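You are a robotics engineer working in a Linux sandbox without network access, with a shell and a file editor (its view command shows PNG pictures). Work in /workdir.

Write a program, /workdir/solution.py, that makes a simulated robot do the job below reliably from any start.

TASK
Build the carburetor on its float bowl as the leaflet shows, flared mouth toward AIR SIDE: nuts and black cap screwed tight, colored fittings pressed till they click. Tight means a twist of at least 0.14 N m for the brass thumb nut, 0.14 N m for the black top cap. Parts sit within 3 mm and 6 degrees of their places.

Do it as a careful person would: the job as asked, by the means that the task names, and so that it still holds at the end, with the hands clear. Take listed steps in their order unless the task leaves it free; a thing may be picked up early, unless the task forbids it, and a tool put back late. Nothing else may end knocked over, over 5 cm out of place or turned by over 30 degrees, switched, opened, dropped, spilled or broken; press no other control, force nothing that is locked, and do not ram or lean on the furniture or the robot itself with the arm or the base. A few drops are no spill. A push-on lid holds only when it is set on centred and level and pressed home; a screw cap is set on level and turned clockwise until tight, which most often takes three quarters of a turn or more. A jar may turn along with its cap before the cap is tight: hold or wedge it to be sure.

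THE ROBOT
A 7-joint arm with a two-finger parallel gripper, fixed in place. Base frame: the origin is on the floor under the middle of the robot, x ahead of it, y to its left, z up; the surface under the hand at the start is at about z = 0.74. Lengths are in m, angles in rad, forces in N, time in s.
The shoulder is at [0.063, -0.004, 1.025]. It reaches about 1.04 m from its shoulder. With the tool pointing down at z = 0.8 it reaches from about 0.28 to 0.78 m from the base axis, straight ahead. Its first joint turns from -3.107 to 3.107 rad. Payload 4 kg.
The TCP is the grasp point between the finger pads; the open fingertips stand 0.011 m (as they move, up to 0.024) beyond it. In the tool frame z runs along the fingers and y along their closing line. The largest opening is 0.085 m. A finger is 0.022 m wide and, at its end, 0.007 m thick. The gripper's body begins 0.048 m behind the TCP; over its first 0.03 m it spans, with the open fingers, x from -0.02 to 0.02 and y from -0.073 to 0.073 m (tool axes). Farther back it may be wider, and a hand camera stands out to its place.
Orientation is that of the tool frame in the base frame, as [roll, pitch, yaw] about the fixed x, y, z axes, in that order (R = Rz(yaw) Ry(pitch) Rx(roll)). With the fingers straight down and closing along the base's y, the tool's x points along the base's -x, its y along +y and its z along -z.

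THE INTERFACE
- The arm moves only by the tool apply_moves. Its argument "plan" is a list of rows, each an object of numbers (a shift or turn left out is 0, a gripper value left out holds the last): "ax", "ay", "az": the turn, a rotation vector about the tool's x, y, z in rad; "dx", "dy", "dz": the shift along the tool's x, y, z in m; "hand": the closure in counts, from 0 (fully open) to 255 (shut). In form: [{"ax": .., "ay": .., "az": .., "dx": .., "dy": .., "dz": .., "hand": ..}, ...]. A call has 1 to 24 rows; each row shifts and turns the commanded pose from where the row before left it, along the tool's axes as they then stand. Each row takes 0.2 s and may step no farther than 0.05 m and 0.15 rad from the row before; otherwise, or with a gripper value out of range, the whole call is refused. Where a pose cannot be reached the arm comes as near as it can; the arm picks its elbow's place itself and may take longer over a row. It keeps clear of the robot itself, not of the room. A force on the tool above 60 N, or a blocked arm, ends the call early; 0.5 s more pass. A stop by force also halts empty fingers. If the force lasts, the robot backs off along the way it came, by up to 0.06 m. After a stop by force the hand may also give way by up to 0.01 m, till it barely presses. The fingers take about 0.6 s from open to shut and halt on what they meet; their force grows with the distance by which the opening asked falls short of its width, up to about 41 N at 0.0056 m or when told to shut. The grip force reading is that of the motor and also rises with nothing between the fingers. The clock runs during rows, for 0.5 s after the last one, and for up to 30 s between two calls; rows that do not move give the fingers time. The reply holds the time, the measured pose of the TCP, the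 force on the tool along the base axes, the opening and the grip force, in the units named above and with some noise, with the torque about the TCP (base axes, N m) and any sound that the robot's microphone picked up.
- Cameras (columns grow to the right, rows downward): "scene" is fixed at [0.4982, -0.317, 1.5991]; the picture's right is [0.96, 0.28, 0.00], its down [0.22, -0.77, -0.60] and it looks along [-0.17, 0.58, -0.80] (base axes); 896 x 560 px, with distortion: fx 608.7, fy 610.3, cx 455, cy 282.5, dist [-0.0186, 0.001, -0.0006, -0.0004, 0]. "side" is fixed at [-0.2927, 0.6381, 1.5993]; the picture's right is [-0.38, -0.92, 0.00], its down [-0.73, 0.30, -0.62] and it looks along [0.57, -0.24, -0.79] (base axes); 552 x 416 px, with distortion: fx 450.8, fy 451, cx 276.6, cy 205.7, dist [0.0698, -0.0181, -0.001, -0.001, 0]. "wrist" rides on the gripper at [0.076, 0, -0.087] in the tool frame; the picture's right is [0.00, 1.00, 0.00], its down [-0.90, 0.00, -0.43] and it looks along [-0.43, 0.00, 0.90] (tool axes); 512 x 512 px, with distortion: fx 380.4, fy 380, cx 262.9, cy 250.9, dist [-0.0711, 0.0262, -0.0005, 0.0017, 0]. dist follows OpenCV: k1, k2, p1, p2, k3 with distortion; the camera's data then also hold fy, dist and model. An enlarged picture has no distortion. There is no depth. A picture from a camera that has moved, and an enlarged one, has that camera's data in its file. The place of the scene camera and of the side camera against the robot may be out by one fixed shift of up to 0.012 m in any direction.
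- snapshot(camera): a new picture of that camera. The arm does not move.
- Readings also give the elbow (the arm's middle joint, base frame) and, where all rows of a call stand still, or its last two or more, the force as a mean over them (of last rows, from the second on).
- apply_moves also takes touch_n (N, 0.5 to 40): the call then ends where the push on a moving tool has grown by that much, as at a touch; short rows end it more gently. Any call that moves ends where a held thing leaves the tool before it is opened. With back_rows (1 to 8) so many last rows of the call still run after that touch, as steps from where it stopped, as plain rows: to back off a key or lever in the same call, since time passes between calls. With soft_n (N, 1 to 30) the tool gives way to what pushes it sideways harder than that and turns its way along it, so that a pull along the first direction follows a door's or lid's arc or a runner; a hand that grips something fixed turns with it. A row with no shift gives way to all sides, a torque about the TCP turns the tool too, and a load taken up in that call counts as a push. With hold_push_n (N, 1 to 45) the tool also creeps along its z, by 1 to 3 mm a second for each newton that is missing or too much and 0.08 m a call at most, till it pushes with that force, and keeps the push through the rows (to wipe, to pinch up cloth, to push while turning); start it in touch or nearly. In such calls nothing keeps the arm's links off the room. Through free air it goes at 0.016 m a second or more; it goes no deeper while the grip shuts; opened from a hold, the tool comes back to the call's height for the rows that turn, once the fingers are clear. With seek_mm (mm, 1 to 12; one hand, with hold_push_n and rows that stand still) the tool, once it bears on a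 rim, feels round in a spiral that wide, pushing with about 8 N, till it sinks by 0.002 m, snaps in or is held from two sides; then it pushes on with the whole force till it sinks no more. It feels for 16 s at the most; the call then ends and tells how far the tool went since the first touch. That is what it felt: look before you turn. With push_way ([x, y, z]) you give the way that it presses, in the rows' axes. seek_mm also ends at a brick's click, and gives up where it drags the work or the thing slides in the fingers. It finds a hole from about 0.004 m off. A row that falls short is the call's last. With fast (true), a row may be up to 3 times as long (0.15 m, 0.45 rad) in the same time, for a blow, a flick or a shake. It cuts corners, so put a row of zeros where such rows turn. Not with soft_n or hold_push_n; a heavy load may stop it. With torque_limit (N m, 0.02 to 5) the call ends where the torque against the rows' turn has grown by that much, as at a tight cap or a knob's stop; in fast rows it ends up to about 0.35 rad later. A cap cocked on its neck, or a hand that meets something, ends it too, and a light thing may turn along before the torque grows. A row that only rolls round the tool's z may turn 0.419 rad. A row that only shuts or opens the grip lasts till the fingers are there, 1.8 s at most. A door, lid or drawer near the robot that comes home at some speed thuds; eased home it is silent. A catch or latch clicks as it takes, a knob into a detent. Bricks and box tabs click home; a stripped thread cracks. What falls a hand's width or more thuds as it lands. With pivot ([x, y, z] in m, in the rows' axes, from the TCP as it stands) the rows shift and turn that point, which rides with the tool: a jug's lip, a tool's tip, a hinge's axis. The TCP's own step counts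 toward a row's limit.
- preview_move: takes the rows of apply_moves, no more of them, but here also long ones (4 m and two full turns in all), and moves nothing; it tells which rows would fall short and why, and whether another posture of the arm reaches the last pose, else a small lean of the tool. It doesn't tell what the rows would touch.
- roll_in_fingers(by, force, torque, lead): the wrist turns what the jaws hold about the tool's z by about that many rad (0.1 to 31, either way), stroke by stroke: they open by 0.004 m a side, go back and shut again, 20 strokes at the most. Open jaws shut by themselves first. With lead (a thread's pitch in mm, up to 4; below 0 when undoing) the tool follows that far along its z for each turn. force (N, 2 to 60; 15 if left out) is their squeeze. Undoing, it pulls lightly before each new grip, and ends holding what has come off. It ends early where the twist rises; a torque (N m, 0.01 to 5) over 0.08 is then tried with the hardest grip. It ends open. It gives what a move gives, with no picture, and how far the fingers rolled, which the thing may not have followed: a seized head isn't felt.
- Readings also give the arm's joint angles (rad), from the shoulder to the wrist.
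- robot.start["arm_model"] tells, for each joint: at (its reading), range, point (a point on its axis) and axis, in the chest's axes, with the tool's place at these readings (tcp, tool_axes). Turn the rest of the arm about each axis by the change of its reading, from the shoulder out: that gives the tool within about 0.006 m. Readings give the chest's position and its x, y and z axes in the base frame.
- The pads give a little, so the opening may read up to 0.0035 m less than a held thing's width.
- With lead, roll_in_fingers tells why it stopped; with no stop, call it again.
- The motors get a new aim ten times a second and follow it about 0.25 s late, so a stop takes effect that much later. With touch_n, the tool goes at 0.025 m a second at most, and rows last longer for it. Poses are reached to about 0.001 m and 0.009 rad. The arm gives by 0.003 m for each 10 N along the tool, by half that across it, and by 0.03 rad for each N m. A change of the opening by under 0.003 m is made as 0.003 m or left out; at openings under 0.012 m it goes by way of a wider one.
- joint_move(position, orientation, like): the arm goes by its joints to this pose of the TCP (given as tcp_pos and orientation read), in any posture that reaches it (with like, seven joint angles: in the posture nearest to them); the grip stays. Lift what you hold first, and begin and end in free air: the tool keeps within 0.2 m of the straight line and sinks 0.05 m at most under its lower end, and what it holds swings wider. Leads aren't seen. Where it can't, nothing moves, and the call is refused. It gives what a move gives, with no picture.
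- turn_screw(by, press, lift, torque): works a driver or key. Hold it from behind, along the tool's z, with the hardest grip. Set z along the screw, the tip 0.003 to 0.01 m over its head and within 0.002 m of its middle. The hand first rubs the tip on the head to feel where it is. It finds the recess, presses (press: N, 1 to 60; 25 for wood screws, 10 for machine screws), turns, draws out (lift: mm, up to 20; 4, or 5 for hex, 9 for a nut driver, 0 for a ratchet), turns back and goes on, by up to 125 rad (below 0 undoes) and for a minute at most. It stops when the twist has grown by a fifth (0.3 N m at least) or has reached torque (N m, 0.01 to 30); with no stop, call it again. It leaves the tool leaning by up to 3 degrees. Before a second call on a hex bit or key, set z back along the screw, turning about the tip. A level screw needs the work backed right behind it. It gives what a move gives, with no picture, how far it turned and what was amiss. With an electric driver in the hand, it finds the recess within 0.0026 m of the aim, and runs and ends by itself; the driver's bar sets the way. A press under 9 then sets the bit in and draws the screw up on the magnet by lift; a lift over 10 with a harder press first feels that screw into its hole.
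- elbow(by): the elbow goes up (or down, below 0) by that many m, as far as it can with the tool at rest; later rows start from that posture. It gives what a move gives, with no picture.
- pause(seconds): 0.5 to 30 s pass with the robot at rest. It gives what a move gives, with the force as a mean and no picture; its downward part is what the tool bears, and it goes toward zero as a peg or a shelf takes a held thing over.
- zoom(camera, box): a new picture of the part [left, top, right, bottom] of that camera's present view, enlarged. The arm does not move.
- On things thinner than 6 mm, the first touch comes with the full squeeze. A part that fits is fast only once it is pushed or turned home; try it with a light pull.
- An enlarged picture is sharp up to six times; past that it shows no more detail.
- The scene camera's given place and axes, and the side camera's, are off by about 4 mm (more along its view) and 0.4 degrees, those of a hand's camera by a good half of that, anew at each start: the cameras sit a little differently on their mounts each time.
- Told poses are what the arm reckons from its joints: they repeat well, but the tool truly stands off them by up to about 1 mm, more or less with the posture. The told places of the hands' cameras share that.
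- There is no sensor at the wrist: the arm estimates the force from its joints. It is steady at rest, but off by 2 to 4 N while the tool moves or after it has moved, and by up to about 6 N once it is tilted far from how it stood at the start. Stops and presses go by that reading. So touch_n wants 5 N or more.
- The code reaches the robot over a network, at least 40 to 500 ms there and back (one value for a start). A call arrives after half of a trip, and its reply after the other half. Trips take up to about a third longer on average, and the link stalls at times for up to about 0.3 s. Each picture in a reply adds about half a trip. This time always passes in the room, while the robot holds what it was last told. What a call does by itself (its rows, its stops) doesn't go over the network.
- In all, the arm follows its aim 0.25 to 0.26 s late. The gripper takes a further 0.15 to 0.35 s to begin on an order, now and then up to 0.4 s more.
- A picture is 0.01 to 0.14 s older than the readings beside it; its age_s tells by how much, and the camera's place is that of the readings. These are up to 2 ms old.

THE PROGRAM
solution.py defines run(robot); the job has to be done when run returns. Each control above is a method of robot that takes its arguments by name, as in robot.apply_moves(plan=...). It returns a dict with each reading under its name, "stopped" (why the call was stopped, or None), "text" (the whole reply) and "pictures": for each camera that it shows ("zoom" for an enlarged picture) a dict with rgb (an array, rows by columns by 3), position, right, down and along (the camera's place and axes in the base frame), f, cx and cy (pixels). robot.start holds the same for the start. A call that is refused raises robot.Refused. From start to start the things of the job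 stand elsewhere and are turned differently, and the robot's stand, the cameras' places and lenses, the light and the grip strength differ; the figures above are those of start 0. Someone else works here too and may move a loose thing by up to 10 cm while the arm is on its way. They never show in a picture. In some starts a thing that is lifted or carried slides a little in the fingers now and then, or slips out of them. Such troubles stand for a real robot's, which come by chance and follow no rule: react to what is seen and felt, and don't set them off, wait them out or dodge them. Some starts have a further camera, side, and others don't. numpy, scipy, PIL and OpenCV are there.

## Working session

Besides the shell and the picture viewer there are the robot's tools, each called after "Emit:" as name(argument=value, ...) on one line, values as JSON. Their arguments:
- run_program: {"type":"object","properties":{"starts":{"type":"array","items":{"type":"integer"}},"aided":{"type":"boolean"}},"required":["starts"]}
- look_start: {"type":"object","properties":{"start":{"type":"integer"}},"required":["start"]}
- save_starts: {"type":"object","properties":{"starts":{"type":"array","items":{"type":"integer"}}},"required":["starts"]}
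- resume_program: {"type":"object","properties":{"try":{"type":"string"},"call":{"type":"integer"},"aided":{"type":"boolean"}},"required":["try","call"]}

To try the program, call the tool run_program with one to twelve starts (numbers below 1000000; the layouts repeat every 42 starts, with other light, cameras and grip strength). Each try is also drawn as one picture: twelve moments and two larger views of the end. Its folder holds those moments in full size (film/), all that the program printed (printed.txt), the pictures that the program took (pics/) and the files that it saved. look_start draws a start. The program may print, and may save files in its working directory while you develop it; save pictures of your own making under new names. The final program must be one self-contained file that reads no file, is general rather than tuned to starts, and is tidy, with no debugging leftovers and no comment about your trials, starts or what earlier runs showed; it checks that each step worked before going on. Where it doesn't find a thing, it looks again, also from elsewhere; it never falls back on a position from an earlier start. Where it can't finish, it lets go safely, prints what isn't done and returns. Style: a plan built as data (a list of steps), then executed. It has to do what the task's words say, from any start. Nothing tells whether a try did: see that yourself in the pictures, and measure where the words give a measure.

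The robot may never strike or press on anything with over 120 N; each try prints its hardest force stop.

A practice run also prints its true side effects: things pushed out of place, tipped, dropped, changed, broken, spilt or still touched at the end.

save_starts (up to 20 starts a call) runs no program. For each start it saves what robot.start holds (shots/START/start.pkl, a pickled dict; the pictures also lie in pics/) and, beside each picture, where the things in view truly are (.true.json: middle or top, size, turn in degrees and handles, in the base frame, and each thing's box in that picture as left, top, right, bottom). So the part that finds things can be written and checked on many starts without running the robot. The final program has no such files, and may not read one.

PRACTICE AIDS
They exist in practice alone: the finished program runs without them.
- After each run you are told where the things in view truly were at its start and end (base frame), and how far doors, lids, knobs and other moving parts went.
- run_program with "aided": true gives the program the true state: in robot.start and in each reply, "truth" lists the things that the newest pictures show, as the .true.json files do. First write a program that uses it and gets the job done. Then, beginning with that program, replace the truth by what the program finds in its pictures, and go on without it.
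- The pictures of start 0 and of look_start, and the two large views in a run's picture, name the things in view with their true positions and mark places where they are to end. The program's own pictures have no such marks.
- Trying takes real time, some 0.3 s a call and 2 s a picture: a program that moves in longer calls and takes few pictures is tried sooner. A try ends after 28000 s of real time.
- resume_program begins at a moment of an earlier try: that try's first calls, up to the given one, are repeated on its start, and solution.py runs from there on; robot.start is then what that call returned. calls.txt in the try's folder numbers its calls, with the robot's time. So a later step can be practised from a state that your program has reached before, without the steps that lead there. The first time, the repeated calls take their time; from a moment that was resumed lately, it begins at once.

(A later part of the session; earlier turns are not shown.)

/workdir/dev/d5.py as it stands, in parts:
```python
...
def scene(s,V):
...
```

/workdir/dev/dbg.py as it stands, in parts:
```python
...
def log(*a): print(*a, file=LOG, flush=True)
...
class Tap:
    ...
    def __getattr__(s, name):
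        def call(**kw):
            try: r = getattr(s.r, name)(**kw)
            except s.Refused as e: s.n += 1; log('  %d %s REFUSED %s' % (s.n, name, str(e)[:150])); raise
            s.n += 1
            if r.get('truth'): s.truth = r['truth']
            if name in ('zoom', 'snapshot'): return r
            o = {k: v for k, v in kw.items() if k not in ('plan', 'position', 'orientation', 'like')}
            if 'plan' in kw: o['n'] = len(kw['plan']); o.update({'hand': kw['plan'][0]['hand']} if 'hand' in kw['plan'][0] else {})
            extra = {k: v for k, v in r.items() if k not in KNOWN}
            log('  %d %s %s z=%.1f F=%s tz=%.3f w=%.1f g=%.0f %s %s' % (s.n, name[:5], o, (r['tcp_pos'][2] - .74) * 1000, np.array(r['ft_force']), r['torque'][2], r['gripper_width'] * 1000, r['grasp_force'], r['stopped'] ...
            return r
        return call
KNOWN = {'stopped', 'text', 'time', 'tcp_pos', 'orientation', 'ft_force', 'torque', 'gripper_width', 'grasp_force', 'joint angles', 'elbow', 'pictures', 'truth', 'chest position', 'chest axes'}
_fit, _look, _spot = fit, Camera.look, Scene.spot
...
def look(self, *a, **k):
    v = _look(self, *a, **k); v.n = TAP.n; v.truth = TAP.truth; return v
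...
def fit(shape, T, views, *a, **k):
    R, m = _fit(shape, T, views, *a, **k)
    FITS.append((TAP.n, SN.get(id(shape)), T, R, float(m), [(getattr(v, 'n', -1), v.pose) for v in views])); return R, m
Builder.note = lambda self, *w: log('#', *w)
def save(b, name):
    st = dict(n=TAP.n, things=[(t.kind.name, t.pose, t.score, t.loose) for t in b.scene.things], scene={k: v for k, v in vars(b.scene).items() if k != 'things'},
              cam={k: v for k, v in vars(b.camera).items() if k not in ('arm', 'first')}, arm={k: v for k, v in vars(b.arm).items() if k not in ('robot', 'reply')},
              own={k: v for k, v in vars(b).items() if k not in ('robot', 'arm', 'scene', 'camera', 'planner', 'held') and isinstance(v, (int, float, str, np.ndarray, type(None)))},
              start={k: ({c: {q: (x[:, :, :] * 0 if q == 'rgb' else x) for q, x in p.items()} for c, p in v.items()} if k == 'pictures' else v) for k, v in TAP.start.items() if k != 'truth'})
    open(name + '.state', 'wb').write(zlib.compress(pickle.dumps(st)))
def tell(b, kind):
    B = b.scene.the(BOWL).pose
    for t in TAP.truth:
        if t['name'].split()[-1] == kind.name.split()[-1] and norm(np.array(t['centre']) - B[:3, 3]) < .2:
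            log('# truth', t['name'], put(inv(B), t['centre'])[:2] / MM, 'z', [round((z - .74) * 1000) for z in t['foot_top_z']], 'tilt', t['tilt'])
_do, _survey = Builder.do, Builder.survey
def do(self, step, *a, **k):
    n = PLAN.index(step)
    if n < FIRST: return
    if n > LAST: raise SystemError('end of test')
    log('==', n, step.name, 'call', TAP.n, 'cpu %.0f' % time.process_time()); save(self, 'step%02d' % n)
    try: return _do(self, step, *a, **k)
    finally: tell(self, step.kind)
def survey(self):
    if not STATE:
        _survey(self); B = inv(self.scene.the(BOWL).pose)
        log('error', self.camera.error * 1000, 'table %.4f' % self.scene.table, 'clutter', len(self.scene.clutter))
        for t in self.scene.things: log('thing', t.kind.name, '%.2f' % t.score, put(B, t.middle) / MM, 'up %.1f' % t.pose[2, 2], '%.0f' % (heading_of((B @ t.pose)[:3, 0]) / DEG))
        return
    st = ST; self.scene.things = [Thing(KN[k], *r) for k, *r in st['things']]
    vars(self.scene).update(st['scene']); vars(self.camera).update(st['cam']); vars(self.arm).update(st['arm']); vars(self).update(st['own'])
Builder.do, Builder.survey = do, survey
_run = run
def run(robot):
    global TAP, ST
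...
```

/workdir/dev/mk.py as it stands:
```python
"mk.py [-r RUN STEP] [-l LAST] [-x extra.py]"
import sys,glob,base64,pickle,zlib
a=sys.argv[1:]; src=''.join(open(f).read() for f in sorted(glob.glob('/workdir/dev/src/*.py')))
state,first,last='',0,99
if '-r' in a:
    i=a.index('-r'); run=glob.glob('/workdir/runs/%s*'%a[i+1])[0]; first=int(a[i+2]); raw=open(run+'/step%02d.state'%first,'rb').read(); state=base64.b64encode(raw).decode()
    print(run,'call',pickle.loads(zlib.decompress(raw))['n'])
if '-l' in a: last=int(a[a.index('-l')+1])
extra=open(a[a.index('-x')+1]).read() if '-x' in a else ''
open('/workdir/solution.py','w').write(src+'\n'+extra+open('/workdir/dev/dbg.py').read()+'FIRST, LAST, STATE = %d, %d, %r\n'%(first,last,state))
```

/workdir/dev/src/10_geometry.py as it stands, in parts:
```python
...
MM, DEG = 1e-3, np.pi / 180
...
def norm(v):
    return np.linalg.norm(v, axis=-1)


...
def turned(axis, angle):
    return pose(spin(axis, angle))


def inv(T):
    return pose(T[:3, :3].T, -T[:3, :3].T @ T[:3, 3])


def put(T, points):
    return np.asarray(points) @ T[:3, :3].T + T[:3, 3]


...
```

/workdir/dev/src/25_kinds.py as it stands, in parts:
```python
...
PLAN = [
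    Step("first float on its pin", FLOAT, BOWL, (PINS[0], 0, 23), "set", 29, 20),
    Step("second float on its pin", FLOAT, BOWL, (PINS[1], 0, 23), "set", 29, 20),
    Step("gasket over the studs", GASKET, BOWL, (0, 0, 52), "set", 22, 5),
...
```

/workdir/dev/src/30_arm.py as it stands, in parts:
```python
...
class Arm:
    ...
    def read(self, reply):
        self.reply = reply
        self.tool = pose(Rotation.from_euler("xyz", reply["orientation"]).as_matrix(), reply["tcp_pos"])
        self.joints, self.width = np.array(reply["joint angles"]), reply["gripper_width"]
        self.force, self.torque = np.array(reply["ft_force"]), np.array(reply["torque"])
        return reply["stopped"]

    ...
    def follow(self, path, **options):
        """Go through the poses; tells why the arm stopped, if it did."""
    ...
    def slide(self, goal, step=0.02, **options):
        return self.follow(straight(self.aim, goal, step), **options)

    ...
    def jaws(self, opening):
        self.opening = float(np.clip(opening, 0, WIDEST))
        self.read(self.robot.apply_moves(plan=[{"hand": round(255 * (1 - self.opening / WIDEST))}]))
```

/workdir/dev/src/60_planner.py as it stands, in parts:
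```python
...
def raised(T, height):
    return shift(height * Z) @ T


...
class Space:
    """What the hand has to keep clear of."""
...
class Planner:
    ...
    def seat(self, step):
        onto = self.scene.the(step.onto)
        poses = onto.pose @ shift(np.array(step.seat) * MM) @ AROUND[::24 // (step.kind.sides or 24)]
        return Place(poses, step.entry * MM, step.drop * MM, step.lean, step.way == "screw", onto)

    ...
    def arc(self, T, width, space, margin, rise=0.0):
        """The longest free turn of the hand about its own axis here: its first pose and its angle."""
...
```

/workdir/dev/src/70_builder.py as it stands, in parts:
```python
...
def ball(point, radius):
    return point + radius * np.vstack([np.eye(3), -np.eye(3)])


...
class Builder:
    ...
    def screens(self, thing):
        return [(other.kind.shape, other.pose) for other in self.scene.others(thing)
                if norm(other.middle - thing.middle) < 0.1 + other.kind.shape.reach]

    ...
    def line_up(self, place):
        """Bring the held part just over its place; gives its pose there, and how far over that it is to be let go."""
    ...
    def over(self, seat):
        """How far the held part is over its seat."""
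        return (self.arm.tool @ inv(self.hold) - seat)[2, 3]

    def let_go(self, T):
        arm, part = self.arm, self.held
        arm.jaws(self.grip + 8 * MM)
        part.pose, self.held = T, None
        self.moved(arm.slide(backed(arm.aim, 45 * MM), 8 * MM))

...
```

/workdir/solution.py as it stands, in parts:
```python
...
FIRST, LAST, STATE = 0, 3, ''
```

```bash
cd /workdir/runs/012_start0; cut -c1-220 log.txt | grep -v ' joint {}' ; tail -3 calls.txt | cut -c1-200
```

```text
  1 apply {'n': 3} z=397.2 F=[-2.   2.1 -1.9] tz=-0.010 w=85.1 g=0  {"joints allow a turn about the tool's z of": [5.585, -0.698]}
  14 joint_move REFUSED it found no way there; nothing moved
  15 apply {'n': 7} z=411.7 F=[-0.3  1.1  0.5] tz=0.050 w=85.1 g=0  {"joints allow a turn about the tool's z of": [0.175, -3.84]}
  17 joint_move REFUSED it found no way there; nothing moved
  18 apply {'n': 6} z=389.2 F=[0.2 1.9 0.7] tz=0.160 w=85.1 g=0  {"joints allow a turn about the tool's z of": [0.0, -4.014]}
# shades [-0.3, np.float32(-1.4089653)]
error [-2.5  1.  -0.4  5.  -0.4  2.5] table 0.7392 clutter 2621
thing float bowl 0.79 [-0. -0. 37.] up 1.0 -0
thing leaflet stand 0.76 [-213.7  210.3  134. ] up 1.0 1
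thing leaflet stand 0.64 [240.5 213.2 134. ] up 1.0 -180
thing rack 0.77 [255.6   0.2  14.7] up 1.0 0
thing gasket 0.72 [-345.2 -169.8   15.3] up 1.0 -180
thing cradle 0.00 [-345.2 -169.8    6.8] up 1.0 -180
thing carburetor body 0.79 [-124.4 -184.2   39. ] up 1.0 -36
thing black top cap 0.85 [ 394.7 -137.2   18.1] up 1.0 45
thing float 0.89 [-480.2  -63.6   11.8] up 1.0 179
thing float 0.88 [-253.6  -80.4   11.9] up 1.0 -161
thing red cable boot 0.67 [ 231.9 -157.2   13.8] up 1.0 45
thing blue choke plunger 0.76 [  73.5 -205.     8.1] up -0.0 45
thing white fuel inlet 0.72 [345.3   0.6  38.7] up 1.0 45
thing thumb nut 0.89 [-225.8   -8.3   10.8] up -0.0 -156
thing thumb nut 0.88 [-359.2    0.7   10.6] up -0.0 -152
thing yellow vent cap 0.88 [285.5   0.4  33.5] up 1.0 45
thing jet needle 0.64 [166.6   2.7  37.7] up 1.0 45
thing slide spring 0.63 [-11.4 306.   10. ] up 0.0 -156
thing throttle slide 0.92 [272.2 -86.1  28.9] up 1.0 45
== 0 first float on its pin call 41 cpu 52
# examine float [(0.8, 0.9, np.float64(1.0)), (0.81, 0.91, np.float64(1.0)), (0.65, 0.73, np.float64(-0.0)), (0.07, 0.12, np.float64(-0.0))]
# grasp (24, 0, np.float64(14.5), 0, 0)
  46 apply {'n': 1, 'hand': 150} z=112.0 F=[-2.2  1.2 -0.2] tz=0.040 w=35.6 g=0  {'mean force': [-2.01, 1.4, -0.31], "joints allow a turn about the tool's z of": [4.538, -2.094]}
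# confirm 0.91 [-0.2 -0.1 -0.1]
  49 apply {'n': 2} z=76.8 F=[-1.3  1.9 -0.2] tz=0.080 w=35.6 g=0  {"joints allow a turn about the tool's z of": [2.269, -4.014]}
  50 apply {'touch_n': 6, 'n': 13} z=36.6 F=[-2.3  2.6  1.3] tz=0.140 w=35.6 g=0  {"joints allow a turn about the tool's z of": [2.269, -4.014]}
# confirm 0.83 [-0.2  0.3 -0.2]
# off [-0.3 -0.5  0.2]
  52 apply {'n': 1, 'hand': 207} z=37.4 F=[-2.6  2.2  1.2] tz=0.090 w=23.9 g=40  {'mean force': [-2.48, 2.37, 1.32], "joints allow a turn about the tool's z of": [2.269, -4.014]}
  53 apply {'n': 2} z=47.6 F=[-1.   1.6 -1.4] tz=-0.110 w=23.9 g=40  {"joints allow a turn about the tool's z of": [2.269, -4.014]}
  54 apply {'n': 6} z=82.8 F=[0.6 1.  0.5] tz=-0.030 w=23.9 g=40  {"joints allow a turn about the tool's z of": [2.269, -4.014]}
# hold 0.76 [-1.2 -0.1  0.3 -0.   1.4 -0. ]
# hold 0.87 [-0.1 -0.   0.2  0.   0.1 -0. ]
# onto 0.97 [0.1 0.4 0.1]
  60 apply {'n': 3} z=94.5 F=[-0.7  1.9 -0.2] tz=0.000 w=23.9 g=40  {"joints allow a turn about the tool's z of": [3.665, -3.665]}
# hold 0.87 [-0.1 -0.   0.1 -0.   0.1  0. ]
# onto 0.91 [0.1 0.2 0.1]
  62 apply {'n': 1} z=92.8 F=[-0.8  0.4 -0.8] tz=0.000 w=23.9 g=40  {"joints allow a turn about the tool's z of": [3.665, -3.665]}
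  63 apply {'touch_n': 6, 'n': 11} z=76.7 F=[-1.   1.1  0. ] tz=0.050 w=23.9 g=40  {"joints allow a turn about the tool's z of": [3.665, -3.665]}
# over 15.045851431371714
  64 apply {'n': 1, 'hand': 159} z=76.6 F=[-1.   1.1  0.1] tz=0.050 w=31.7 g=0  {'mean force': [-0.99, 1.12, 0.06], "joints allow a turn about the tool's z of": [3.665, -3.665]}
  65 apply {'n': 6} z=121.6 F=[-1.5  0.7  1.4] tz=-0.010 w=31.7 g=0  {"joints allow a turn about the tool's z of": [3.491, -3.665]}
# check 0.8 [-0.3  0.   0.1  0.  -0.1 -2.6]
# truth black float [-15.3  -0.3] z [24, 48] tilt 0
== 1 second float on its pin call 69 cpu 53
# examine float [(0.79, 0.89, np.float64(1.0)), (0.79, 0.89, np.float64(1.0)), (0.65, 0.73, np.float64(0.0)), (0.11, 0.18, np.float64(0.0))]
# grasp (24, 0, np.float64(14.5), 0, 0)
  75 apply {'n': 1, 'hand': 150} z=106.5 F=[-0.1  1.8 -0.9] tz=0.020 w=34.7 g=0  {'mean force': [-0.66, 1.34, -0.66], "joints allow a turn about the tool's z of": [4.363, -2.618]}
# confirm 0.88 [-0.1  0.1 -0.1]
  78 apply {'n': 2} z=75.7 F=[-0.5  0.1  0.4] tz=0.010 w=34.7 g=0  {"joints allow a turn about the tool's z of": [3.491, -4.014]}
  79 apply {'touch_n': 6, 'n': 14} z=37.2 F=[-1.1  1.1 -0.1] tz=-0.070 w=34.7 g=0  {"joints allow a turn about the tool's z of": [3.491, -4.014]}
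# confirm 0.85 [-0.3  0.  -0.1]
# off [-0.4 -0.4  0.2]
  81 apply {'n': 1, 'hand': 207} z=37.4 F=[ 0.   0.6 -0.2] tz=-0.010 w=23.9 g=40  {'mean force': [-0.14, 0.62, -0.2], "joints allow a turn about the tool's z of": [3.491, -4.014]}
  82 apply {'n': 2} z=47.5 F=[0.4 1.9 1. ] tz=-0.050 w=23.9 g=40  {"joints allow a turn about the tool's z of": [3.491, -4.014]}
  83 apply {'n': 6} z=82.4 F=[-1.4  0.7 -0.7] tz=-0.090 w=23.9 g=40  {"joints allow a turn about the tool's z of": [3.491, -4.014]}
# hold 0.74 [ 0.1 -0.1  0.5  0.  -1.1 -0.1]
# hold 0.76 [-0.2  0.   0.3  0.  -0.  -0. ]
# onto 0.93 [ 0.  -0.3 -0.1]
  89 apply {'n': 3} z=95.0 F=[-1.1  2.1  0.6] tz=0.120 w=23.9 g=40  {"joints allow a turn about the tool's z of": [3.665, -3.665]}
# hold 0.78 [-0.1  0.   0.2 -0.   0.  -0. ]
# onto 0.94 [-0.4  0.  -0. ]
  91 apply {'n': 1} z=92.6 F=[-1.9  0.1  0.3] tz=0.100 w=23.9 g=40  {"joints allow a turn about the tool's z of": [3.665, -3.665]}
  92 apply {'touch_n': 6, 'n': 11} z=86.0 F=[-0.3 -0.1  1.4] tz=0.000 w=23.9 g=40 stopped in row 7: the force on the tool changed by as much as was asked; the commanded pose now lies on the row's line, as far along as th
# over 24.05281140590354
  93 apply {'n': 1, 'hand': 159} z=86.3 F=[0.  0.3 1.2] tz=0.010 w=31.7 g=0  {'mean force': [-0.05, 0.17, 1.15], "joints allow a turn about the tool's z of": [3.665, -3.665]}
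  94 apply {'n': 6} z=131.2 F=[-1.5  1.8 -0.5] tz=-0.090 w=31.7 g=0  {"joints allow a turn about the tool's z of": [3.665, -3.665]}
# check 0.82 [ 0.1  0.6  0.  -1.9  0.7  0.5]
# truth black float [15.8 -1.5] z [24, 48] tilt 0
# truth black float [-15.3  -0. ] z [24, 48] tilt 0
== 2 gasket over the studs call 98 cpu 54
# examine gasket [(0.65, 0.93, np.float64(1.0)), (0.29, 0.58, np.float64(1.0)), (0.64, 0.92, np.float64(1.0))]
# grasp (56, 0, np.float64(-3.5), 0, 0)
  103 apply {'n': 1, 'hand': 54} z=149.0 F=[-1.3  0.2  1.5] tz=0.070 w=66.8 g=0  {'mean force': [-1.32, 0.18, 1.5], "joints allow a turn about the tool's z of": [2.269, -5.236]}
# confirm 0.92 [-0.2 -0.1 -0. ]
  106 apply {'n': 2} z=67.3 F=[-0.8  1.2 -0.1] tz=-0.020 w=66.8 g=0  {"joints allow a turn about the tool's z of": [2.618, -2.967]}
  107 apply {'touch_n': 6, 'n': 14} z=28.9 F=[-2.2  0.1  0.6] tz=0.000 w=66.8 g=0  {"joints allow a turn about the tool's z of": [2.443, -2.967]}
# confirm 0.91 [-0.1  0.2  0.2]
# off [ 0.3 -0.4 -0.6]
  109 apply {'n': 1, 'hand': 93} z=29.0 F=[-2.1  0.   0.5] tz=0.010 w=56.0 g=19  {'mean force': [-2.13, 0.02, 0.54], "joints allow a turn about the tool's z of": [2.443, -2.967]}
  110 apply {'n': 2} z=38.9 F=[-1.9  1.  -0.9] tz=0.080 w=56.0 g=18  {"joints allow a turn about the tool's z of": [2.443, -2.967]}
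  111 apply {'n': 6} z=73.9 F=[-1.5 -0.1 -0.1] tz=-0.100 w=56.0 g=18  {"joints allow a turn about the tool's z of": [2.618, -2.967]}
# hold 0.95 [-0.  -0.2  0.1  0.   0.3  0.2]
# hold 0.95 [-0.  -0.   0.   0.1 -0.   0. ]
# onto 0.92 [-0.1 -0.2 -0.1]
  117 apply {'n': 3} z=92.9 F=[-1.9  0.6 -0.5] tz=0.210 w=56.0 g=18  {"joints allow a turn about the tool's z of": [5.236, -2.269]}
# hold 0.94 [ 0.   0.   0.   0.  -0.1  0. ]
# onto 0.94 [-0.2 -0.2 -0. ]
  119 apply {'n': 1} z=90.9 F=[-2.   0.2  2.3] tz=0.110 w=56.0 g=18  {"joints allow a turn about the tool's z of": [5.236, -2.269]}
  120 apply {'touch_n': 6, 'n': 19} z=70.9 F=[-3.4  0.4  0.7] tz=-0.040 w=56.0 g=19 stopped in row 18: the force on the tool changed by as much as was asked; the commanded pose now lies on the row's line, as far along as
# over 4.10591794846793
  121 apply {'n': 1, 'hand': 63} z=70.9 F=[-3.2  0.6  0.5] tz=0.070 w=64.1 g=0  {'mean force': [-3.17, 0.64, 0.52], "joints allow a turn about the tool's z of": [5.236, -2.269]}
  122 apply {'n': 6} z=116.4 F=[-2.3  0.2 -0.3] tz=0.030 w=64.1 g=0  {"joints allow a turn about the tool's z of": [5.236, -2.094]}
# check 0.93 [-0.4 -0.1 -0.3  0.1  0.2  0.1]
# truth green bowl gasket [ 0.9 -0.2] z [52, 55] tilt 0
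== 3 body over the studs call 126 cpu 55
# examine carburetor body [(0.62, 0.81, np.float64(1.0)), (0.61, 0.8, np.float64(1.0)), (0.33, 0.46, np.float64(1.0)), (0.26, 0.37, np.float64(1.0))]
# grasp (41, 0, np.float64(51.5), 0, 0)
  131 apply {'n': 1, 'hand': 99} z=179.8 F=[ 0.4  2.  -1.8] tz=0.020 w=52.0 g=0  {'mean force': [0.36, 2.02, -1.8], "joints allow a turn about the tool's z of": [1.222, -2.793]}
# confirm 0.84 [ 0.2  0.1 -0.2]
  134 apply {'n': 2} z=112.8 F=[-1.9  1.2  0.1] tz=0.050 w=52.0 g=0  {"joints allow a turn about the tool's z of": [2.793, -5.236]}
  135 apply {'touch_n': 6, 'n': 14} z=72.9 F=[-1.6  1.5  0.9] tz=0.150 w=52.0 g=0  {"joints allow a turn about the tool's z of": [2.967, -5.236]}
# confirm 0.85 [-0.1  0.   0.1]
# off [ 0.2 -0.2  0.1]
  137 apply {'n': 1, 'hand': 156} z=73.6 F=[-2.2  1.4  0.6] tz=0.050 w=39.2 g=40  {'mean force': [-1.69, 0.97, 1.5], "joints allow a turn about the tool's z of": [2.967, -5.236]}
  138 apply {'n': 2} z=83.8 F=[ 0.8  0.8 -2.7] tz=-0.140 w=39.2 g=39  {"joints allow a turn about the tool's z of": [2.967, -5.236]}
  139 apply {'n': 6} z=118.5 F=[-1.1 -0.2 -2.4] tz=0.000 w=39.2 g=39  {"joints allow a turn about the tool's z of": [2.793, -5.236]}
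# hold 0.82 [-0.3 -0.2  0.2 -0.3  0.1 -0. ]
# hold 0.8 [-0.1 -0.1  0.  -0.1  0.1  0. ]
# onto 0.98 [0.3 0.3 0.1]
  145 apply {'n': 3} z=151.1 F=[-1.9  0.1 -1.8] tz=0.150 w=39.2 g=39  {"joints allow a turn about the tool's z of": [3.665, -3.665]}
# hold 0.79 [-0. -0.  0.  0. -0.  0.]
# onto 1.0 [ 0.  -0.1  0.2]
  147 apply {'n': 1} z=149.6 F=[-2.5 -0.3 -3.3] tz=0.140 w=39.2 g=39  {"joints allow a turn about the tool's z of": [3.665, -3.665]}
  148 apply {'touch_n': 6, 'n': 16} z=128.4 F=[-1.3  0.5 -2.2] tz=0.000 w=39.2 g=40 stopped in row 16: the force on the tool changed by as much as was asked; the commanded pose now lies on the row's line, as far along as
# over -0.2988894170732337
  149 apply {'n': 1, 'hand': 113} z=128.8 F=[-1.3  0.2  0.1] tz=0.060 w=47.2 g=0  {'mean force': [-1.53, 0.28, -0.53], "joints allow a turn about the tool's z of": [3.665, -3.665]}
  150 apply {'n': 6} z=173.6 F=[-2.3  1.9  0.8] tz=-0.020 w=47.2 g=0  {"joints allow a turn about the tool's z of": [3.665, -3.665]}
# check 0.85 [ 0.2  0.  -0.1 -0.  -0.1 -0. ]
# truth carburetor body [ 0.8 -2. ] z [55, 133] tilt 0
cpu 56 calls 154
150 374.5 s zoom
151 382.5 s joint_move
152 382.8 s zoom
```

```bash
cd /workdir/dev; python3 - <<'E'
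p='dbg.py'; s=open(p).read()
s=s.replace("    if n > LAST: raise SystemError('end of test')\n","").replace("save(self, 'step%02d' % n)\n","save(self, 'step%02d' % n)\n    if n > LAST: raise SystemError('end of test')\n")
s=s.replace("'chest axes'}","'chest axes', 'mean force', \"joints allow a turn about the tool's z of\"}").replace("r['stopped'] or ''","(r['stopped'] or '').replace('the force on the tool changed by as much as was asked','TOUCH').split('; the commanded')[0][:140]")
s=s.replace("Builder.note = lambda self, *w: log('#', *w)","import re\nBuilder.note = lambda self, *w: log('#', re.sub(r'np.float\\d+\\(([^)]*)\\)', r'\\1', ' '.join('%.2f' % x if isinstance(x, (float, np.floating)) else str(x) for x in w)))")
open(p,'w').write(s)
E
sed -i 's/(PINS\[0\], 0, 23), "set", 29, 20/(PINS[0], 0, 24), "set", 28, 20/; s/(PINS\[1\], 0, 23), "set", 29, 20/(PINS[1], 0, 24), "set", 28, 20/' src/25_kinds.py; python3 mk.py -r 012 3 -l 4
```

```text
/workdir/runs/012_start0 call 126
```

Emit:
resume_program(try="012_start0", call=126, aided=true)

```text
start 0: the program ran to its end; ended at 657 s after 155 calls; force stops 0; side effects: none; picture: runs/013_start0/film.png
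truly, at the start (base frame, m): black float middle [0.199, 0.536, 0.752], turned -26.0 degrees; black float middle [0.05, 0.708, 0.752], turned -46.0 degrees; green bowl gasket middle [0.071, 0.537, 0.755], turned -45.0 degrees; carburetor body middle [0.216, 0.371, 0.779], turned -81.0 degrees; throttle slide middle [0.566, 0.161, 0.769], turned 58.0 degrees; brass jet needle middle [0.553, 0.298, 0.778], turned -45.0 degrees; slide spring middle [0.381, 0.256, 0.752], turned 115.0 degrees; brass thumb nut middle [0.269, 0.567, 0.751], turned 107.0 degrees; brass thumb nut middle [0.182, 0.668, 0.751], turned -107.0 degrees; black top cap middle [0.617, 0.038, 0.758], turned -176.0 degrees; red cable boot middle [0.482, 0.135, 0.748], turned -155.0 degrees; blue choke plunger middle [0.341, 0.217, 0.748], turned -100.0 degrees; yellow vent cap middle [0.636, 0.212, 0.773], turned -45.0 degrees; white fuel inlet middle [0.679, 0.17, 0.779], turned -45.0 degrees
truly, at the end (base frame, m): black float middle [0.445, 0.403, 0.776], turned -43.0 degrees; black float middle [0.423, 0.424, 0.776], turned -49.0 degrees; green bowl gasket middle [0.435, 0.413, 0.793], turned -45.0 degrees; carburetor body middle [0.434, 0.412, 0.834], turned -45.0 degrees; throttle slide middle [0.566, 0.161, 0.769], turned 58.0 degrees; brass jet needle middle [0.553, 0.298, 0.778], turned -45.0 degrees; slide spring middle [0.381, 0.256, 0.752], turned 115.0 degrees; brass thumb nut middle [0.39, 0.459, 0.818], turned -54.0 degrees; brass thumb nut middle [0.199, 0.62, 0.751], turned 167.0 degrees; black top cap middle [0.617, 0.038, 0.758], turned -176.0 degrees; red cable boot middle [0.482, 0.135, 0.748], turned -155.0 degrees; blue choke plunger middle [0.341, 0.217, 0.748], turned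 -100.0 degrees; yellow vent cap middle [0.636, 0.212, 0.773], turned -45.0 degrees; white fuel inlet middle [0.679, 0.17, 0.779], turned -45.0 degrees; carburetor leaflet middle [0.438, 0.718, 0.873], turned -44.0 degrees; tip-up leaflet middle [0.761, 0.4, 0.873], turned 135.0 degrees
ep, part)
    ~~~~~~~~~~^^^^^^^^^^^^
  File "solution.py", line 1584, in check
    views = self.views_of(part.corners, 2, 0.18 + part.kind.shape.reach)
  File "solution.py", line 1343, in views_of
    raise Trouble("there is no place to look from")
<run_path>.Trouble: there is no place to look from
```

```bash
cd /workdir/runs/013_start0; sed -n '/^== 4/,$p' log.txt | cut -c1-200 | grep -v ' joint {}' | grep -v "^  File\|^    " | head -130
```

```text
== 4 first thumb nut call 154 cpu 2
# examine thumb nut [(0.87, 0.97, 0.0), (0.33, 0.55, 1.0), (0.87, 0.97, 0.0), (0.46, 0.7, -1.0), (0.53, 0.68, 0.0), (0.54, 0.68, 0.0)]
# grasp (22, -60, 11.5, 2.5, 0)
  160 apply {'n': 1, 'hand': 156} z=98.5 F=[-1.5  0.   0.3] tz=0.050 w=33.1 g=0  
# confirm 0.97 [ 0.1  0.  -0.3]
  163 apply {'n': 2} z=61.4 F=[ 1.8 -0.7  0.2] tz=0.160 w=33.1 g=0  
  164 apply {'touch_n': 6, 'n': 13} z=28.2 F=[-1.7  0.9  1.4] tz=0.090 w=33.1 g=0  
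# confirm 0.98 [-0.3  0.3 -0. ]
# off [-0.8  0.8 -0.6]
  166 apply {'n': 1, 'hand': 213} z=28.5 F=[-2.2  1.   1.7] tz=0.020 w=22.0 g=40  
  167 apply {'n': 2} z=39.3 F=[-0.5  0.7 -1.7] tz=0.010 w=22.0 g=40  
  168 apply {'n': 6} z=68.7 F=[-0.8 -0.1  0.1] tz=-0.040 w=22.0 g=40  
# hold 0.98 [ 0.3 -0.1  0.2  0.  -0.2  0. ]
# hold 1.00 [-0.2 -0.1  0.2 -0.   0.  -0. ]
  174 apply {'n': 2} z=27.1 F=[-2.8  1.9 -1.9] tz=0.100 w=22.0 g=40  
# hold 0.98 [-0.1 -0.   0.1 -0.  -0.1 -0.1]
  176 apply {'n': 1} z=24.9 F=[-1.7  0.9 -1.2] tz=0.120 w=22.0 g=40  
  177 apply {'touch_n': 6, 'n': 2} z=22.1 F=[-2.1  2.2  0.1] tz=-0.080 w=22.0 g=40  
# over -0.18
  178 apply {'n': 1, 'hand': 165} z=22.2 F=[-1.8  2.   0.2] tz=-0.070 w=30.8 g=0  
  179 apply {'n': 6} z=45.0 F=[-1.   1.8  0.4] tz=-0.180 w=30.8 g=0  
# examine thumb nut [(0.83, 0.96, 0.0), (0.33, 0.54, 1.0), (0.83, 0.96, 0.0), (0.4, 0.63, -1.0), (0.47, 0.6, -0.0), (0.41, 0.52, -0.0)]
# grasp (22, -90, 11.5, 4, 0)
  186 apply {'n': 1, 'hand': 156} z=98.7 F=[ 0.2 -0.2  0.1] tz=0.080 w=33.7 g=0  
# confirm 0.98 [0.1 0.1 0. ]
  189 apply {'n': 2} z=70.3 F=[-0.7 -0.2  0.8] tz=0.080 w=33.7 g=0  
  190 apply {'touch_n': 6, 'n': 13} z=30.4 F=[-0.9  0.9  1.7] tz=0.170 w=33.7 g=0  
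# confirm 0.99 [-0.3  0.1 -0. ]
# off [-0.1  0.1  0.2]
  192 apply {'n': 1, 'hand': 213} z=30.9 F=[-0.8  0.8  2.5] tz=0.190 w=22.0 g=40  
  193 apply {'n': 2} z=40.4 F=[-1.3  1.6 -1.3] tz=0.070 w=22.0 g=40  
  194 apply {'n': 6} z=75.4 F=[-1.4  0.8 -1.6] tz=-0.060 w=22.0 g=40  
# hold 0.98 [-0.2 -0.1  0.2 -0.   0.5 -0. ]
# hold 0.98 [ 0.6 -0.   0.1  0.  -1.5 -0.1]
  198 apply {'n': 3} z=34.5 F=[-2.2  0.5 -0.6] tz=0.100 w=22.0 g=40  
# hold 0.98 [-0.  -0.   0.1  0.  -0.1 -0. ]
  200 apply {'n': 1} z=31.2 F=[-1.2  1.1 -1.6] tz=0.170 w=22.0 g=40  
  201 apply {'touch_n': 6, 'n': 2} z=30.3 F=[-0.8  1.2 -1.1] tz=0.130 w=22.0 g=40  
# over 0.23
  202 apply {'n': 1, 'hand': 165} z=30.3 F=[-0.9  1.3 -0.9] tz=0.130 w=30.8 g=0  
  203 apply {'n': 6} z=73.2 F=[-1.6  0.  -0.3] tz=0.110 w=30.8 g=0  
# examine thumb nut [(0.79, 0.98, 1.0), (0.79, 0.98, 1.0), (0.17, 0.29, 0.0), (0.33, 0.47, -1.0), (0.15, 0.27, 0.0)]
# grasp (22, 0, 16.0, 0, 0)
  210 apply {'n': 1, 'hand': 156} z=102.8 F=[-1.9  0.8  0.3] tz=0.100 w=33.7 g=0  
# confirm 1.00 [-0.1  0.2 -0.1]
  213 apply {'n': 2} z=77.9 F=[-3.3 -0.2 -1.7] tz=0.020 w=33.7 g=0  
  214 apply {'touch_n': 6, 'n': 13} z=38.4 F=[-2.3  1.2  1.9] tz=0.080 w=33.7 g=0  
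# confirm 0.94 [-0.1  0.1 -0.1]
# off [ 0.5  0.4 -0.2]
  216 apply {'n': 1, 'hand': 213} z=39.1 F=[-2.2  1.   1.7] tz=0.050 w=21.6 g=40  
  217 apply {'n': 2} z=49.3 F=[-2.2  1.2 -0.9] tz=0.050 w=21.6 g=40  
  218 apply {'n': 6} z=84.4 F=[-2.8  1.  -1.5] tz=0.020 w=21.6 g=40  
# hold 0.98 [-0.3 -0.2  0.4 -0.2  0.1  0. ]
# hold 0.97 [-1.  -0.1  0.5 -0.1  1.5  0. ]
# onto 1.00 [-0.3 -0.2  0. ]
  224 apply {'n': 3} z=118.7 F=[ 0.2  0.3 -0.7] tz=0.200 w=21.6 g=40  
# hold 0.96 [-0.3  0.   0.4 -0.   0.2  0. ]
# onto 1.00 [-0.2  0.3  0.1]
  226 apply {'n': 1} z=116.9 F=[ 0.3  1.8 -0.6] tz=0.100 w=21.6 g=41  
  227 apply {'touch_n': 6, 'n': 14} z=105.5 F=[-0.3  0.7  0.2] tz=0.160 w=21.6 g=40 stopped in row 12: TOUCH {'stopped in row 12': "the force on the tool changed by as much as was asked; the commanded
# over 5.80
  228 apply {'hold_push_n': 4, 'torque_limit': 0.2, 'n': 10} z=105.0 F=[-1.   1.1  3.9] tz=0.130 w=21.6 g=40  
# stroke 108.16 5.29 [-0.1  0.1  0.1] None
  230 apply {'n': 1, 'hand': 169} z=103.7 F=[-1.8  2.2 -0.1] tz=0.020 w=28.8 g=0  
  231 apply {'n': 10} z=104.4 F=[-1.8  3.1  1.3] tz=0.140 w=28.8 g=0  
  232 apply {'n': 1, 'hand': 255} z=103.3 F=[-1.3  2.   0.2] tz=0.190 w=22.0 g=41  
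  233 apply {'hold_push_n': 4, 'torque_limit': 0.2, 'n': 11} z=102.8 F=[-0.7  0.6  3.9] tz=0.110 w=22.0 g=41  
# stroke 120.00 3.09 [0.  0.1 0.1] None
  235 apply {'n': 1, 'hand': 169} z=101.3 F=[-5.1  4.4  2.3] tz=0.110 w=28.4 g=0  
  236 apply {'n': 11} z=100.6 F=[-1.3 -0.2 -0.9] tz=0.100 w=28.8 g=0  
  237 apply {'n': 1, 'hand': 255} z=100.3 F=[-1.3  2.7  0.5] tz=0.160 w=21.6 g=40  
  238 apply {'hold_push_n': 4, 'torque_limit': 0.2, 'n': 9} z=99.9 F=[-0.5  1.5  3.1] tz=0.130 w=21.6 g=41  
# stroke 100.00 0.19 [-0.1  0.3  0.1] None
  240 apply {'n': 1, 'hand': 169} z=98.4 F=[-1.6  0.2  0.9] tz=0.090 w=28.8 g=0  
  241 apply {'n': 9} z=98.4 F=[-2.5 -0.3  0.2] tz=0.080 w=28.8 g=0  
  242 apply {'n': 1, 'hand': 255} z=98.3 F=[-2.6  0.2  0.3] tz=0.100 w=22.0 g=41  
  243 apply {'hold_push_n': 4, 'torque_limit': 0.2, 'n': 9} z=97.8 F=[-2.7  0.1  4.7] tz=0.080 w=22.0 g=41  
# stroke 100.00 -1.91 [ 0.2 -0.1  0.1] None
  245 apply {'n': 1, 'hand': 169} z=95.6 F=[-0.7  1.6  1.3] tz=0.170 w=28.8 g=0  
  246 apply {'n': 9} z=95.7 F=[-1.3  2.  -0.1] tz=0.100 w=29.2 g=0  
  247 apply {'n': 1, 'hand': 255} z=96.8 F=[-0.9  2.1 -0.2] tz=0.190 w=21.6 g=41  
  248 apply {'hold_push_n': 4, 'torque_limit': 0.2, 'n': 9} z=96.3 F=[-0.7  0.8  2.7] tz=0.110 w=21.6 g=41  
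# stroke 100.00 -3.41 [0.3 0.3 0.1] None
  250 apply {'n': 1, 'hand': 169} z=93.5 F=[-1.   1.1  1.6] tz=0.110 w=28.8 g=0  
  251 apply {'n': 9} z=93.7 F=[-2.3  0.6 -0.5] tz=0.060 w=28.8 g=0  
  252 apply {'n': 1, 'hand': 255} z=93.6 F=[-1.1  4.2 -0.6] tz=0.040 w=22.0 g=41  
  253 apply {'hold_push_n': 4, 'torque_limit': 0.2, 'n': 9} z=93.0 F=[-1.4  1.3  5. ] tz=0.190 w=22.0 g=41  
# stroke 100.00 -6.71 [-0.1  0.2  0.2] None
  255 apply {'n': 1, 'hand': 169} z=91.1 F=[-2.   0.9  1.4] tz=0.130 w=28.4 g=0  
  256 apply {'n': 9} z=91.3 F=[-1.   1.1 -0.7] tz=0.080 w=28.4 g=0  
  257 apply {'n': 1, 'hand': 255} z=92.0 F=[-1.6  0.8 -1.8] tz=0.070 w=21.6 g=41  
  258 apply {'hold_push_n': 4, 'torque_limit': 0.2, 'n': 9} z=91.7 F=[-1.7  1.1  4.7] tz=0.060 w=21.6 g=41  
# stroke 100.00 -8.01 [-0.3  0.2  0.1] None
  260 apply {'n': 1, 'hand': 169} z=91.5 F=[-1.7  2.2  0.2] tz=0.060 w=28.4 g=0  
  261 apply {'n': 9} z=89.0 F=[-0.5 -0.6  0.1] tz=0.140 w=28.4 g=0  
  262 apply {'n': 1, 'hand': 255} z=90.0 F=[-1.1  2.5 -0.5] tz=0.150 w=21.6 g=42  
  263 apply {'hold_push_n': 4, 'torque_limit': 0.2, 'n': 7} z=89.6 F=[-2.5  4.2  4.1] tz=0.060 w=21.6 g=41  
# stroke 80.00 -10.11 [-0.4  0.1  0.1] None
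  265 apply {'n': 1, 'hand': 169} z=89.5 F=[-0.6  1.2  0.2] tz=0.180 w=28.4 g=0  
  266 apply {'n': 7} z=87.7 F=[-2.9 -0.2 -0.9] tz=0.150 w=28.4 g=0  
  267 apply {'n': 1, 'hand': 255} z=87.6 F=[-2.7  0.6 -1. ] tz=0.140 w=21.6 g=41  
  268 apply {'hold_push_n': 4, 'torque_limit': 0.2, 'n': 7} z=87.3 F=[0.4 0.9 2.5] tz=0.100 w=21.6 g=40  
# stroke 80.00 -12.41 [-0.4  0.5  0.1] None
  270 apply {'n': 1, 'hand': 169} z=85.3 F=[-1.6 -0.1  0.1] tz=0.140 w=28.4 g=0  
  271 apply {'n': 7} z=85.3 F=[-3.2  2.6 -0.6] tz=0.160 w=28.4 g=0  
  272 apply {'n': 1, 'hand': 255} z=85.6 F=[-2.5  3.6 -0.1] tz=0.100 w=21.6 g=41  
  273 apply {'hold_push_n': 4, 'torque_limit': 0.2, 'n': 7} z=85.3 F=[-0.7  2.4  4.6] tz=0.200 w=21.6 g=41  
# stroke 80.00 -14.41 [-0.5  0.1  0.2] None
  275 apply {'n': 1, 'hand': 169} z=85.1 F=[-1.2  2.6  1.5] tz=0.100 w=29.2 g=0  
  276 apply {'n': 7} z=83.9 F=[-1.6  1.  -0.1] tz=0.090 w=29.2 g=0  
  277 apply {'n': 1, 'hand': 255} z=84.4 F=[-0.1  1.1  1.3] tz=0.090 w=21.2 g=40  
  278 apply {'hold_push_n': 4, 'torque_limit': 0.2, 'n': 8} z=84.3 F=[-0.9  1.3 -1.1] tz=0.050 w=21.2 g=40 stopped in row 8: the torque grew by the amount asked {'stopped in row 8': 'the torque grew b
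# stroke 90.00 -15.41 [-0.1 -0.   0.1] stopped in row 8: the torque grew by the amount asked; the commanded pose is now the measured one
  280 apply {'n': 1, 'hand': 166} z=84.3 F=[-1.2  0.1 -0.2] tz=0.220 w=30.4 g=0  
  281 apply {'n': 6} z=129.0 F=[-2.1  0.6  0.3] tz=0.200 w=30.4 g=0  
# truth brass thumb nut [-63.3   0.3] z [63, 93] tilt 0
Traceback (most recent call last):
<run_path>.Trouble: there is no place to look from

cpu 10 calls 281
```

```bash
cd /workdir/dev; python3 - <<'E'
p='dbg.py'; s=open(p).read()
s=s.replace("extra = {k: v for k, v in r.items() if k not in KNOWN}","extra = {k: v for k, v in r.items() if k not in KNOWN and not k.startswith('stopped')}")
s=s.replace("st = dict(n=TAP.n, ","st = dict(n=TAP.n, held=b.held and b.scene.things.index(b.held), ")
s=s.replace("vars(self).update(st['own'])\n","vars(self).update(st['own'])\n    self.held = None if st.get('held') is None else self.scene.things[st['held']]\n    if 'experiment' in globals(): experiment(self); raise SystemError\n")
s=s.replace("_run = run\n","_line_up = Builder.line_up\ndef line_up(self, place):\n    r = _line_up(self, place); self.seat_ = r[0]; save(self, 'line%d' % TAP.n); return r\nBuilder.line_up = line_up\n_run = run\n")
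open(p,'w').write(s)
p='mk.py'; s=open(p).read()
s=s.replace("first=int(a[i+2]); raw=open(run+'/step%02d.state'%first,'rb').read()","first=int(a[i+2]) if a[i+2].isdigit() else 0; raw=open(run+('/step%02d.state'%first if a[i+2].isdigit() else '/%s.state'%a[i+2]),'rb').read()")
open(p,'w').write(s)
p='src/70_builder.py'; s=open(p).read()
s=s.replace("        part.pose, self.held = T, None\n","        part.pose, part.score, self.held = T, 1, None\n")
open(p,'w').write(s)
E
cat > exp/nut1.py <<'E'
def nutz(b, part, seat):
    v = b.camera.look(put(seat, ball(.02 * Z, .03)))
    res = []
    for dz in (0, 3, 6):
        T, m = fit(part.kind.shape, raised(seat, dz * MM), [v], (.3, .3, 5, .3, .3, 0), screens=b.screens(part))
        res.append((round(float(m), 2), round(float((T - seat)[2, 3] / MM), 2)))
    t = [t for t in TAP.truth if t['name'].split()[-1] == part.kind.name.split()[-1] and norm(np.array(t['centre'][:2]) - seat[:2, 3]) < .01]
    log('# nut', max(res), [(x['foot_top_z'][0], x['yaw'], x['tilt']) for x in t])
    return max(res)[1] * MM
def screw(self, seat):
    arm, part = self.arm, self.held
    first, angle = self.planner.arc(arm.aim, self.grip, Space(self.scene, part), 2 * MM)
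    base = first @ inv(raised(seat, self.over(seat)))  # unused
    rel = first[2, 3] - seat[2, 3] - self.over(seat)
    h = nutz(self, part, seat)
    for stroke in range(16):
        count = int(np.ceil(angle / 0.2)); start = arm.aim
        stopped = arm.follow([start @ turned(Z, angle * (k + 1) / count) for k in range(count)], hold_push_n=4, torque_limit=0.25)
        arm.jaws(self.grip + 7 * MM)
        h = nutz(self, part, seat)
        if stopped: break
        goal = first.copy(); goal[2, 3] = seat[2, 3] + h + rel
        arm.slide(goal)
        arm.jaws(0)
    raise SystemError
Builder.screw = screw
E
python3 mk.py -r 013 4 -l 4 -x exp/nut1.py
```

```text
/workdir/runs/013_start0 call 154
```

Emit:
resume_program(try="013_start0", call=154, aided=true)

```text
start 0: the program ran to its end; ended at 677 s after 128 calls; force stops 0; side effects: none; picture: runs/014_start0/film.png
truly, at the start (base frame, m): black float middle [0.199, 0.536, 0.752], turned -26.0 degrees; black float middle [0.05, 0.708, 0.752], turned -46.0 degrees; green bowl gasket middle [0.071, 0.537, 0.755], turned -45.0 degrees; carburetor body middle [0.216, 0.371, 0.779], turned -81.0 degrees; throttle slide middle [0.566, 0.161, 0.769], turned 58.0 degrees; brass jet needle middle [0.553, 0.298, 0.778], turned -45.0 degrees; slide spring middle [0.381, 0.256, 0.752], turned 115.0 degrees; brass thumb nut middle [0.269, 0.567, 0.751], turned 107.0 degrees; brass thumb nut middle [0.182, 0.668, 0.751], turned -107.0 degrees; black top cap middle [0.617, 0.038, 0.758], turned -176.0 degrees; red cable boot middle [0.482, 0.135, 0.748], turned -155.0 degrees; blue choke plunger middle [0.341, 0.217, 0.748], turned -100.0 degrees; yellow vent cap middle [0.636, 0.212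, 0.773], turned -45.0 degrees; white fuel inlet middle [0.679, 0.17, 0.779], turned -45.0 degrees
truly, at the end (base frame, m): black float middle [0.445, 0.403, 0.776], turned -43.0 degrees; black float middle [0.423, 0.424, 0.776], turned -49.0 degrees; green bowl gasket middle [0.436, 0.413, 0.793], turned -45.0 degrees; carburetor body middle [0.434, 0.412, 0.834], turned -45.0 degrees; throttle slide middle [0.566, 0.161, 0.769], turned 58.0 degrees; brass jet needle middle [0.553, 0.298, 0.778], turned -45.0 degrees; slide spring middle [0.381, 0.256, 0.752], turned 115.0 degrees; brass thumb nut middle [0.39, 0.459, 0.818], turned -111.0 degrees; brass thumb nut middle [0.182, 0.668, 0.751], turned -107.0 degrees; black top cap middle [0.617, 0.038, 0.758], turned -176.0 degrees; red cable boot middle [0.482, 0.135, 0.748], turned -155.0 degrees; blue choke plunger middle [0.341, 0.217, 0.748], turned -100.0 degrees; yellow vent cap middle [0.636, 0.212, 0.773], turned -45.0 degrees; white fuel inlet middle [0.679, 0.17, 0.779], turned -45.0 degrees; carburetor leaflet middle [0.438, 0.718, 0.873], turned -44.0 degrees; tip-up leaflet middle [0.761, 0.4, 0.873], turned 135.0 degrees
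```

```bash
cd /workdir/runs/014_start0; ls *.state; sed -n '/^# onto/,$p' log.txt | cut -c1-160 | grep  '^#\|hold_push\|touch\|Error'
```

```text
line176.state
line202.state
step04.state
# onto 0.99 [-0.3 -0.2  0. ]
# hold 1.00 [-0.3 -0.1  0.4 -0.1  0.2  0. ]
# onto 1.00 [0.1 0.  0. ]
  203 apply {'touch_n': 6, 'n': 14} z=105.6 F=[-1.9  0.6  0.7] tz=0.090 w=22.0 g=40 stopped in row 13: TOUCH 
# over 5.63
# nut (0.95, 5.66) [(0.806, -86.0, 0)]
  205 apply {'hold_push_n': 4, 'torque_limit': 0.25, 'n': 11} z=105.1 F=[-0.8 -0.9  3.7] tz=0.160 w=22.0 g=40  
# nut (0.96, 5.76) [(0.806, 153.0, 0)]
  210 apply {'hold_push_n': 4, 'torque_limit': 0.25, 'n': 11} z=103.3 F=[-4.3  3.4  4.3] tz=0.060 w=22.0 g=41  
# nut (0.97, 5.63) [(0.805, 33.0, 0)]
  215 apply {'hold_push_n': 4, 'torque_limit': 0.25, 'n': 11} z=103.2 F=[-4.5  3.7  4.2] tz=0.100 w=22.0 g=41  
# nut (0.98, 5.48) [(0.805, -88.0, 0)]
  220 apply {'hold_push_n': 4, 'torque_limit': 0.25, 'n': 11} z=102.1 F=[-2.4  0.5  4.8] tz=0.090 w=21.6 g=41  
# nut (0.97, 4.89) [(0.805, 153.0, 0)]
  225 apply {'hold_push_n': 4, 'torque_limit': 0.25, 'n': 11} z=102.2 F=[-3.8 -0.9  3.1] tz=0.130 w=22.0 g=41  
# nut (0.97, 4.77) [(0.804, 34.0, 0)]
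  230 apply {'hold_push_n': 4, 'torque_limit': 0.25, 'n': 11} z=102.8 F=[-4.7 -7.4  2.3] tz=0.170 w=22.0 g=41  
# nut (0.99, 4.39) [(0.804, -88.0, 0)]
  235 apply {'hold_push_n': 4, 'torque_limit': 0.25, 'n': 11} z=104.2 F=[-7.4 -9.7  7.4] tz=0.070 w=21.6 g=41  
# nut (0.99, 3.97) [(0.804, 156.0, 0)]
  240 apply {'hold_push_n': 4, 'torque_limit': 0.25, 'n': 11} z=103.7 F=[-11.  -15.8   5.2] tz=0.050 w=21.6 g=40  
# nut (0.98, 3.84) [(0.803, 84.0, 0)]
  245 apply {'hold_push_n': 4, 'torque_limit': 0.25, 'n': 11} z=103.9 F=[ -9.6 -17.5   3.2] tz=0.130 w=21.6 g=41  
# nut (1.0, 3.53) [(0.803, 40.0, 0)]
  250 apply {'hold_push_n': 4, 'torque_limit': 0.25, 'n': 11} z=104.8 F=[-10.1 -16.3   2.6] tz=0.070 w=21.6 g=41  
# nut (0.99, 3.4) [(0.803, 22.0, 0)]
  255 apply {'hold_push_n': 4, 'torque_limit': 0.25, 'n': 11} z=105.2 F=[-10.9 -19.2   1.3] tz=0.180 w=21.6 g=40  
# nut (0.99, 3.56) [(0.803, 22.0, 0)]
  260 apply {'hold_push_n': 4, 'torque_limit': 0.25, 'n': 11} z=106.5 F=[-11.  -18.3   1.5] tz=0.160 w=21.6 g=41  
# nut (1.0, 3.36) [(0.803, 21.0, 0)]
  265 apply {'hold_push_n': 4, 'torque_limit': 0.25, 'n': 11} z=106.0 F=[-10.2 -16.1   3. ] tz=0.150 w=21.6 g=40  
# nut (0.98, 3.31) [(0.803, 22.0, 0)]
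  270 apply {'hold_push_n': 4, 'torque_limit': 0.25, 'n': 11} z=105.7 F=[-11.7 -23.1   2.2] tz=0.060 w=22.0 g=41  
# nut (0.98, 3.7) [(0.803, 20.0, 0)]
  275 apply {'hold_push_n': 4, 'torque_limit': 0.25, 'n': 11} z=103.8 F=[-3.2 -0.7  3.8] tz=0.110 w=21.6 g=41  
# nut (1.0, 3.56) [(0.803, -52.0, 0)]
  280 apply {'hold_push_n': 4, 'torque_limit': 0.25, 'n': 11} z=101.7 F=[-2.4  2.3 -0.5] tz=0.040 w=22.0 g=40 stopped in row 6: the torque grew by the amount as
# nut (0.97, 2.77) [(0.803, -111.0, 0)]
# truth brass thumb nut [-63.6   0.3] z [63, 93] tilt 0
```

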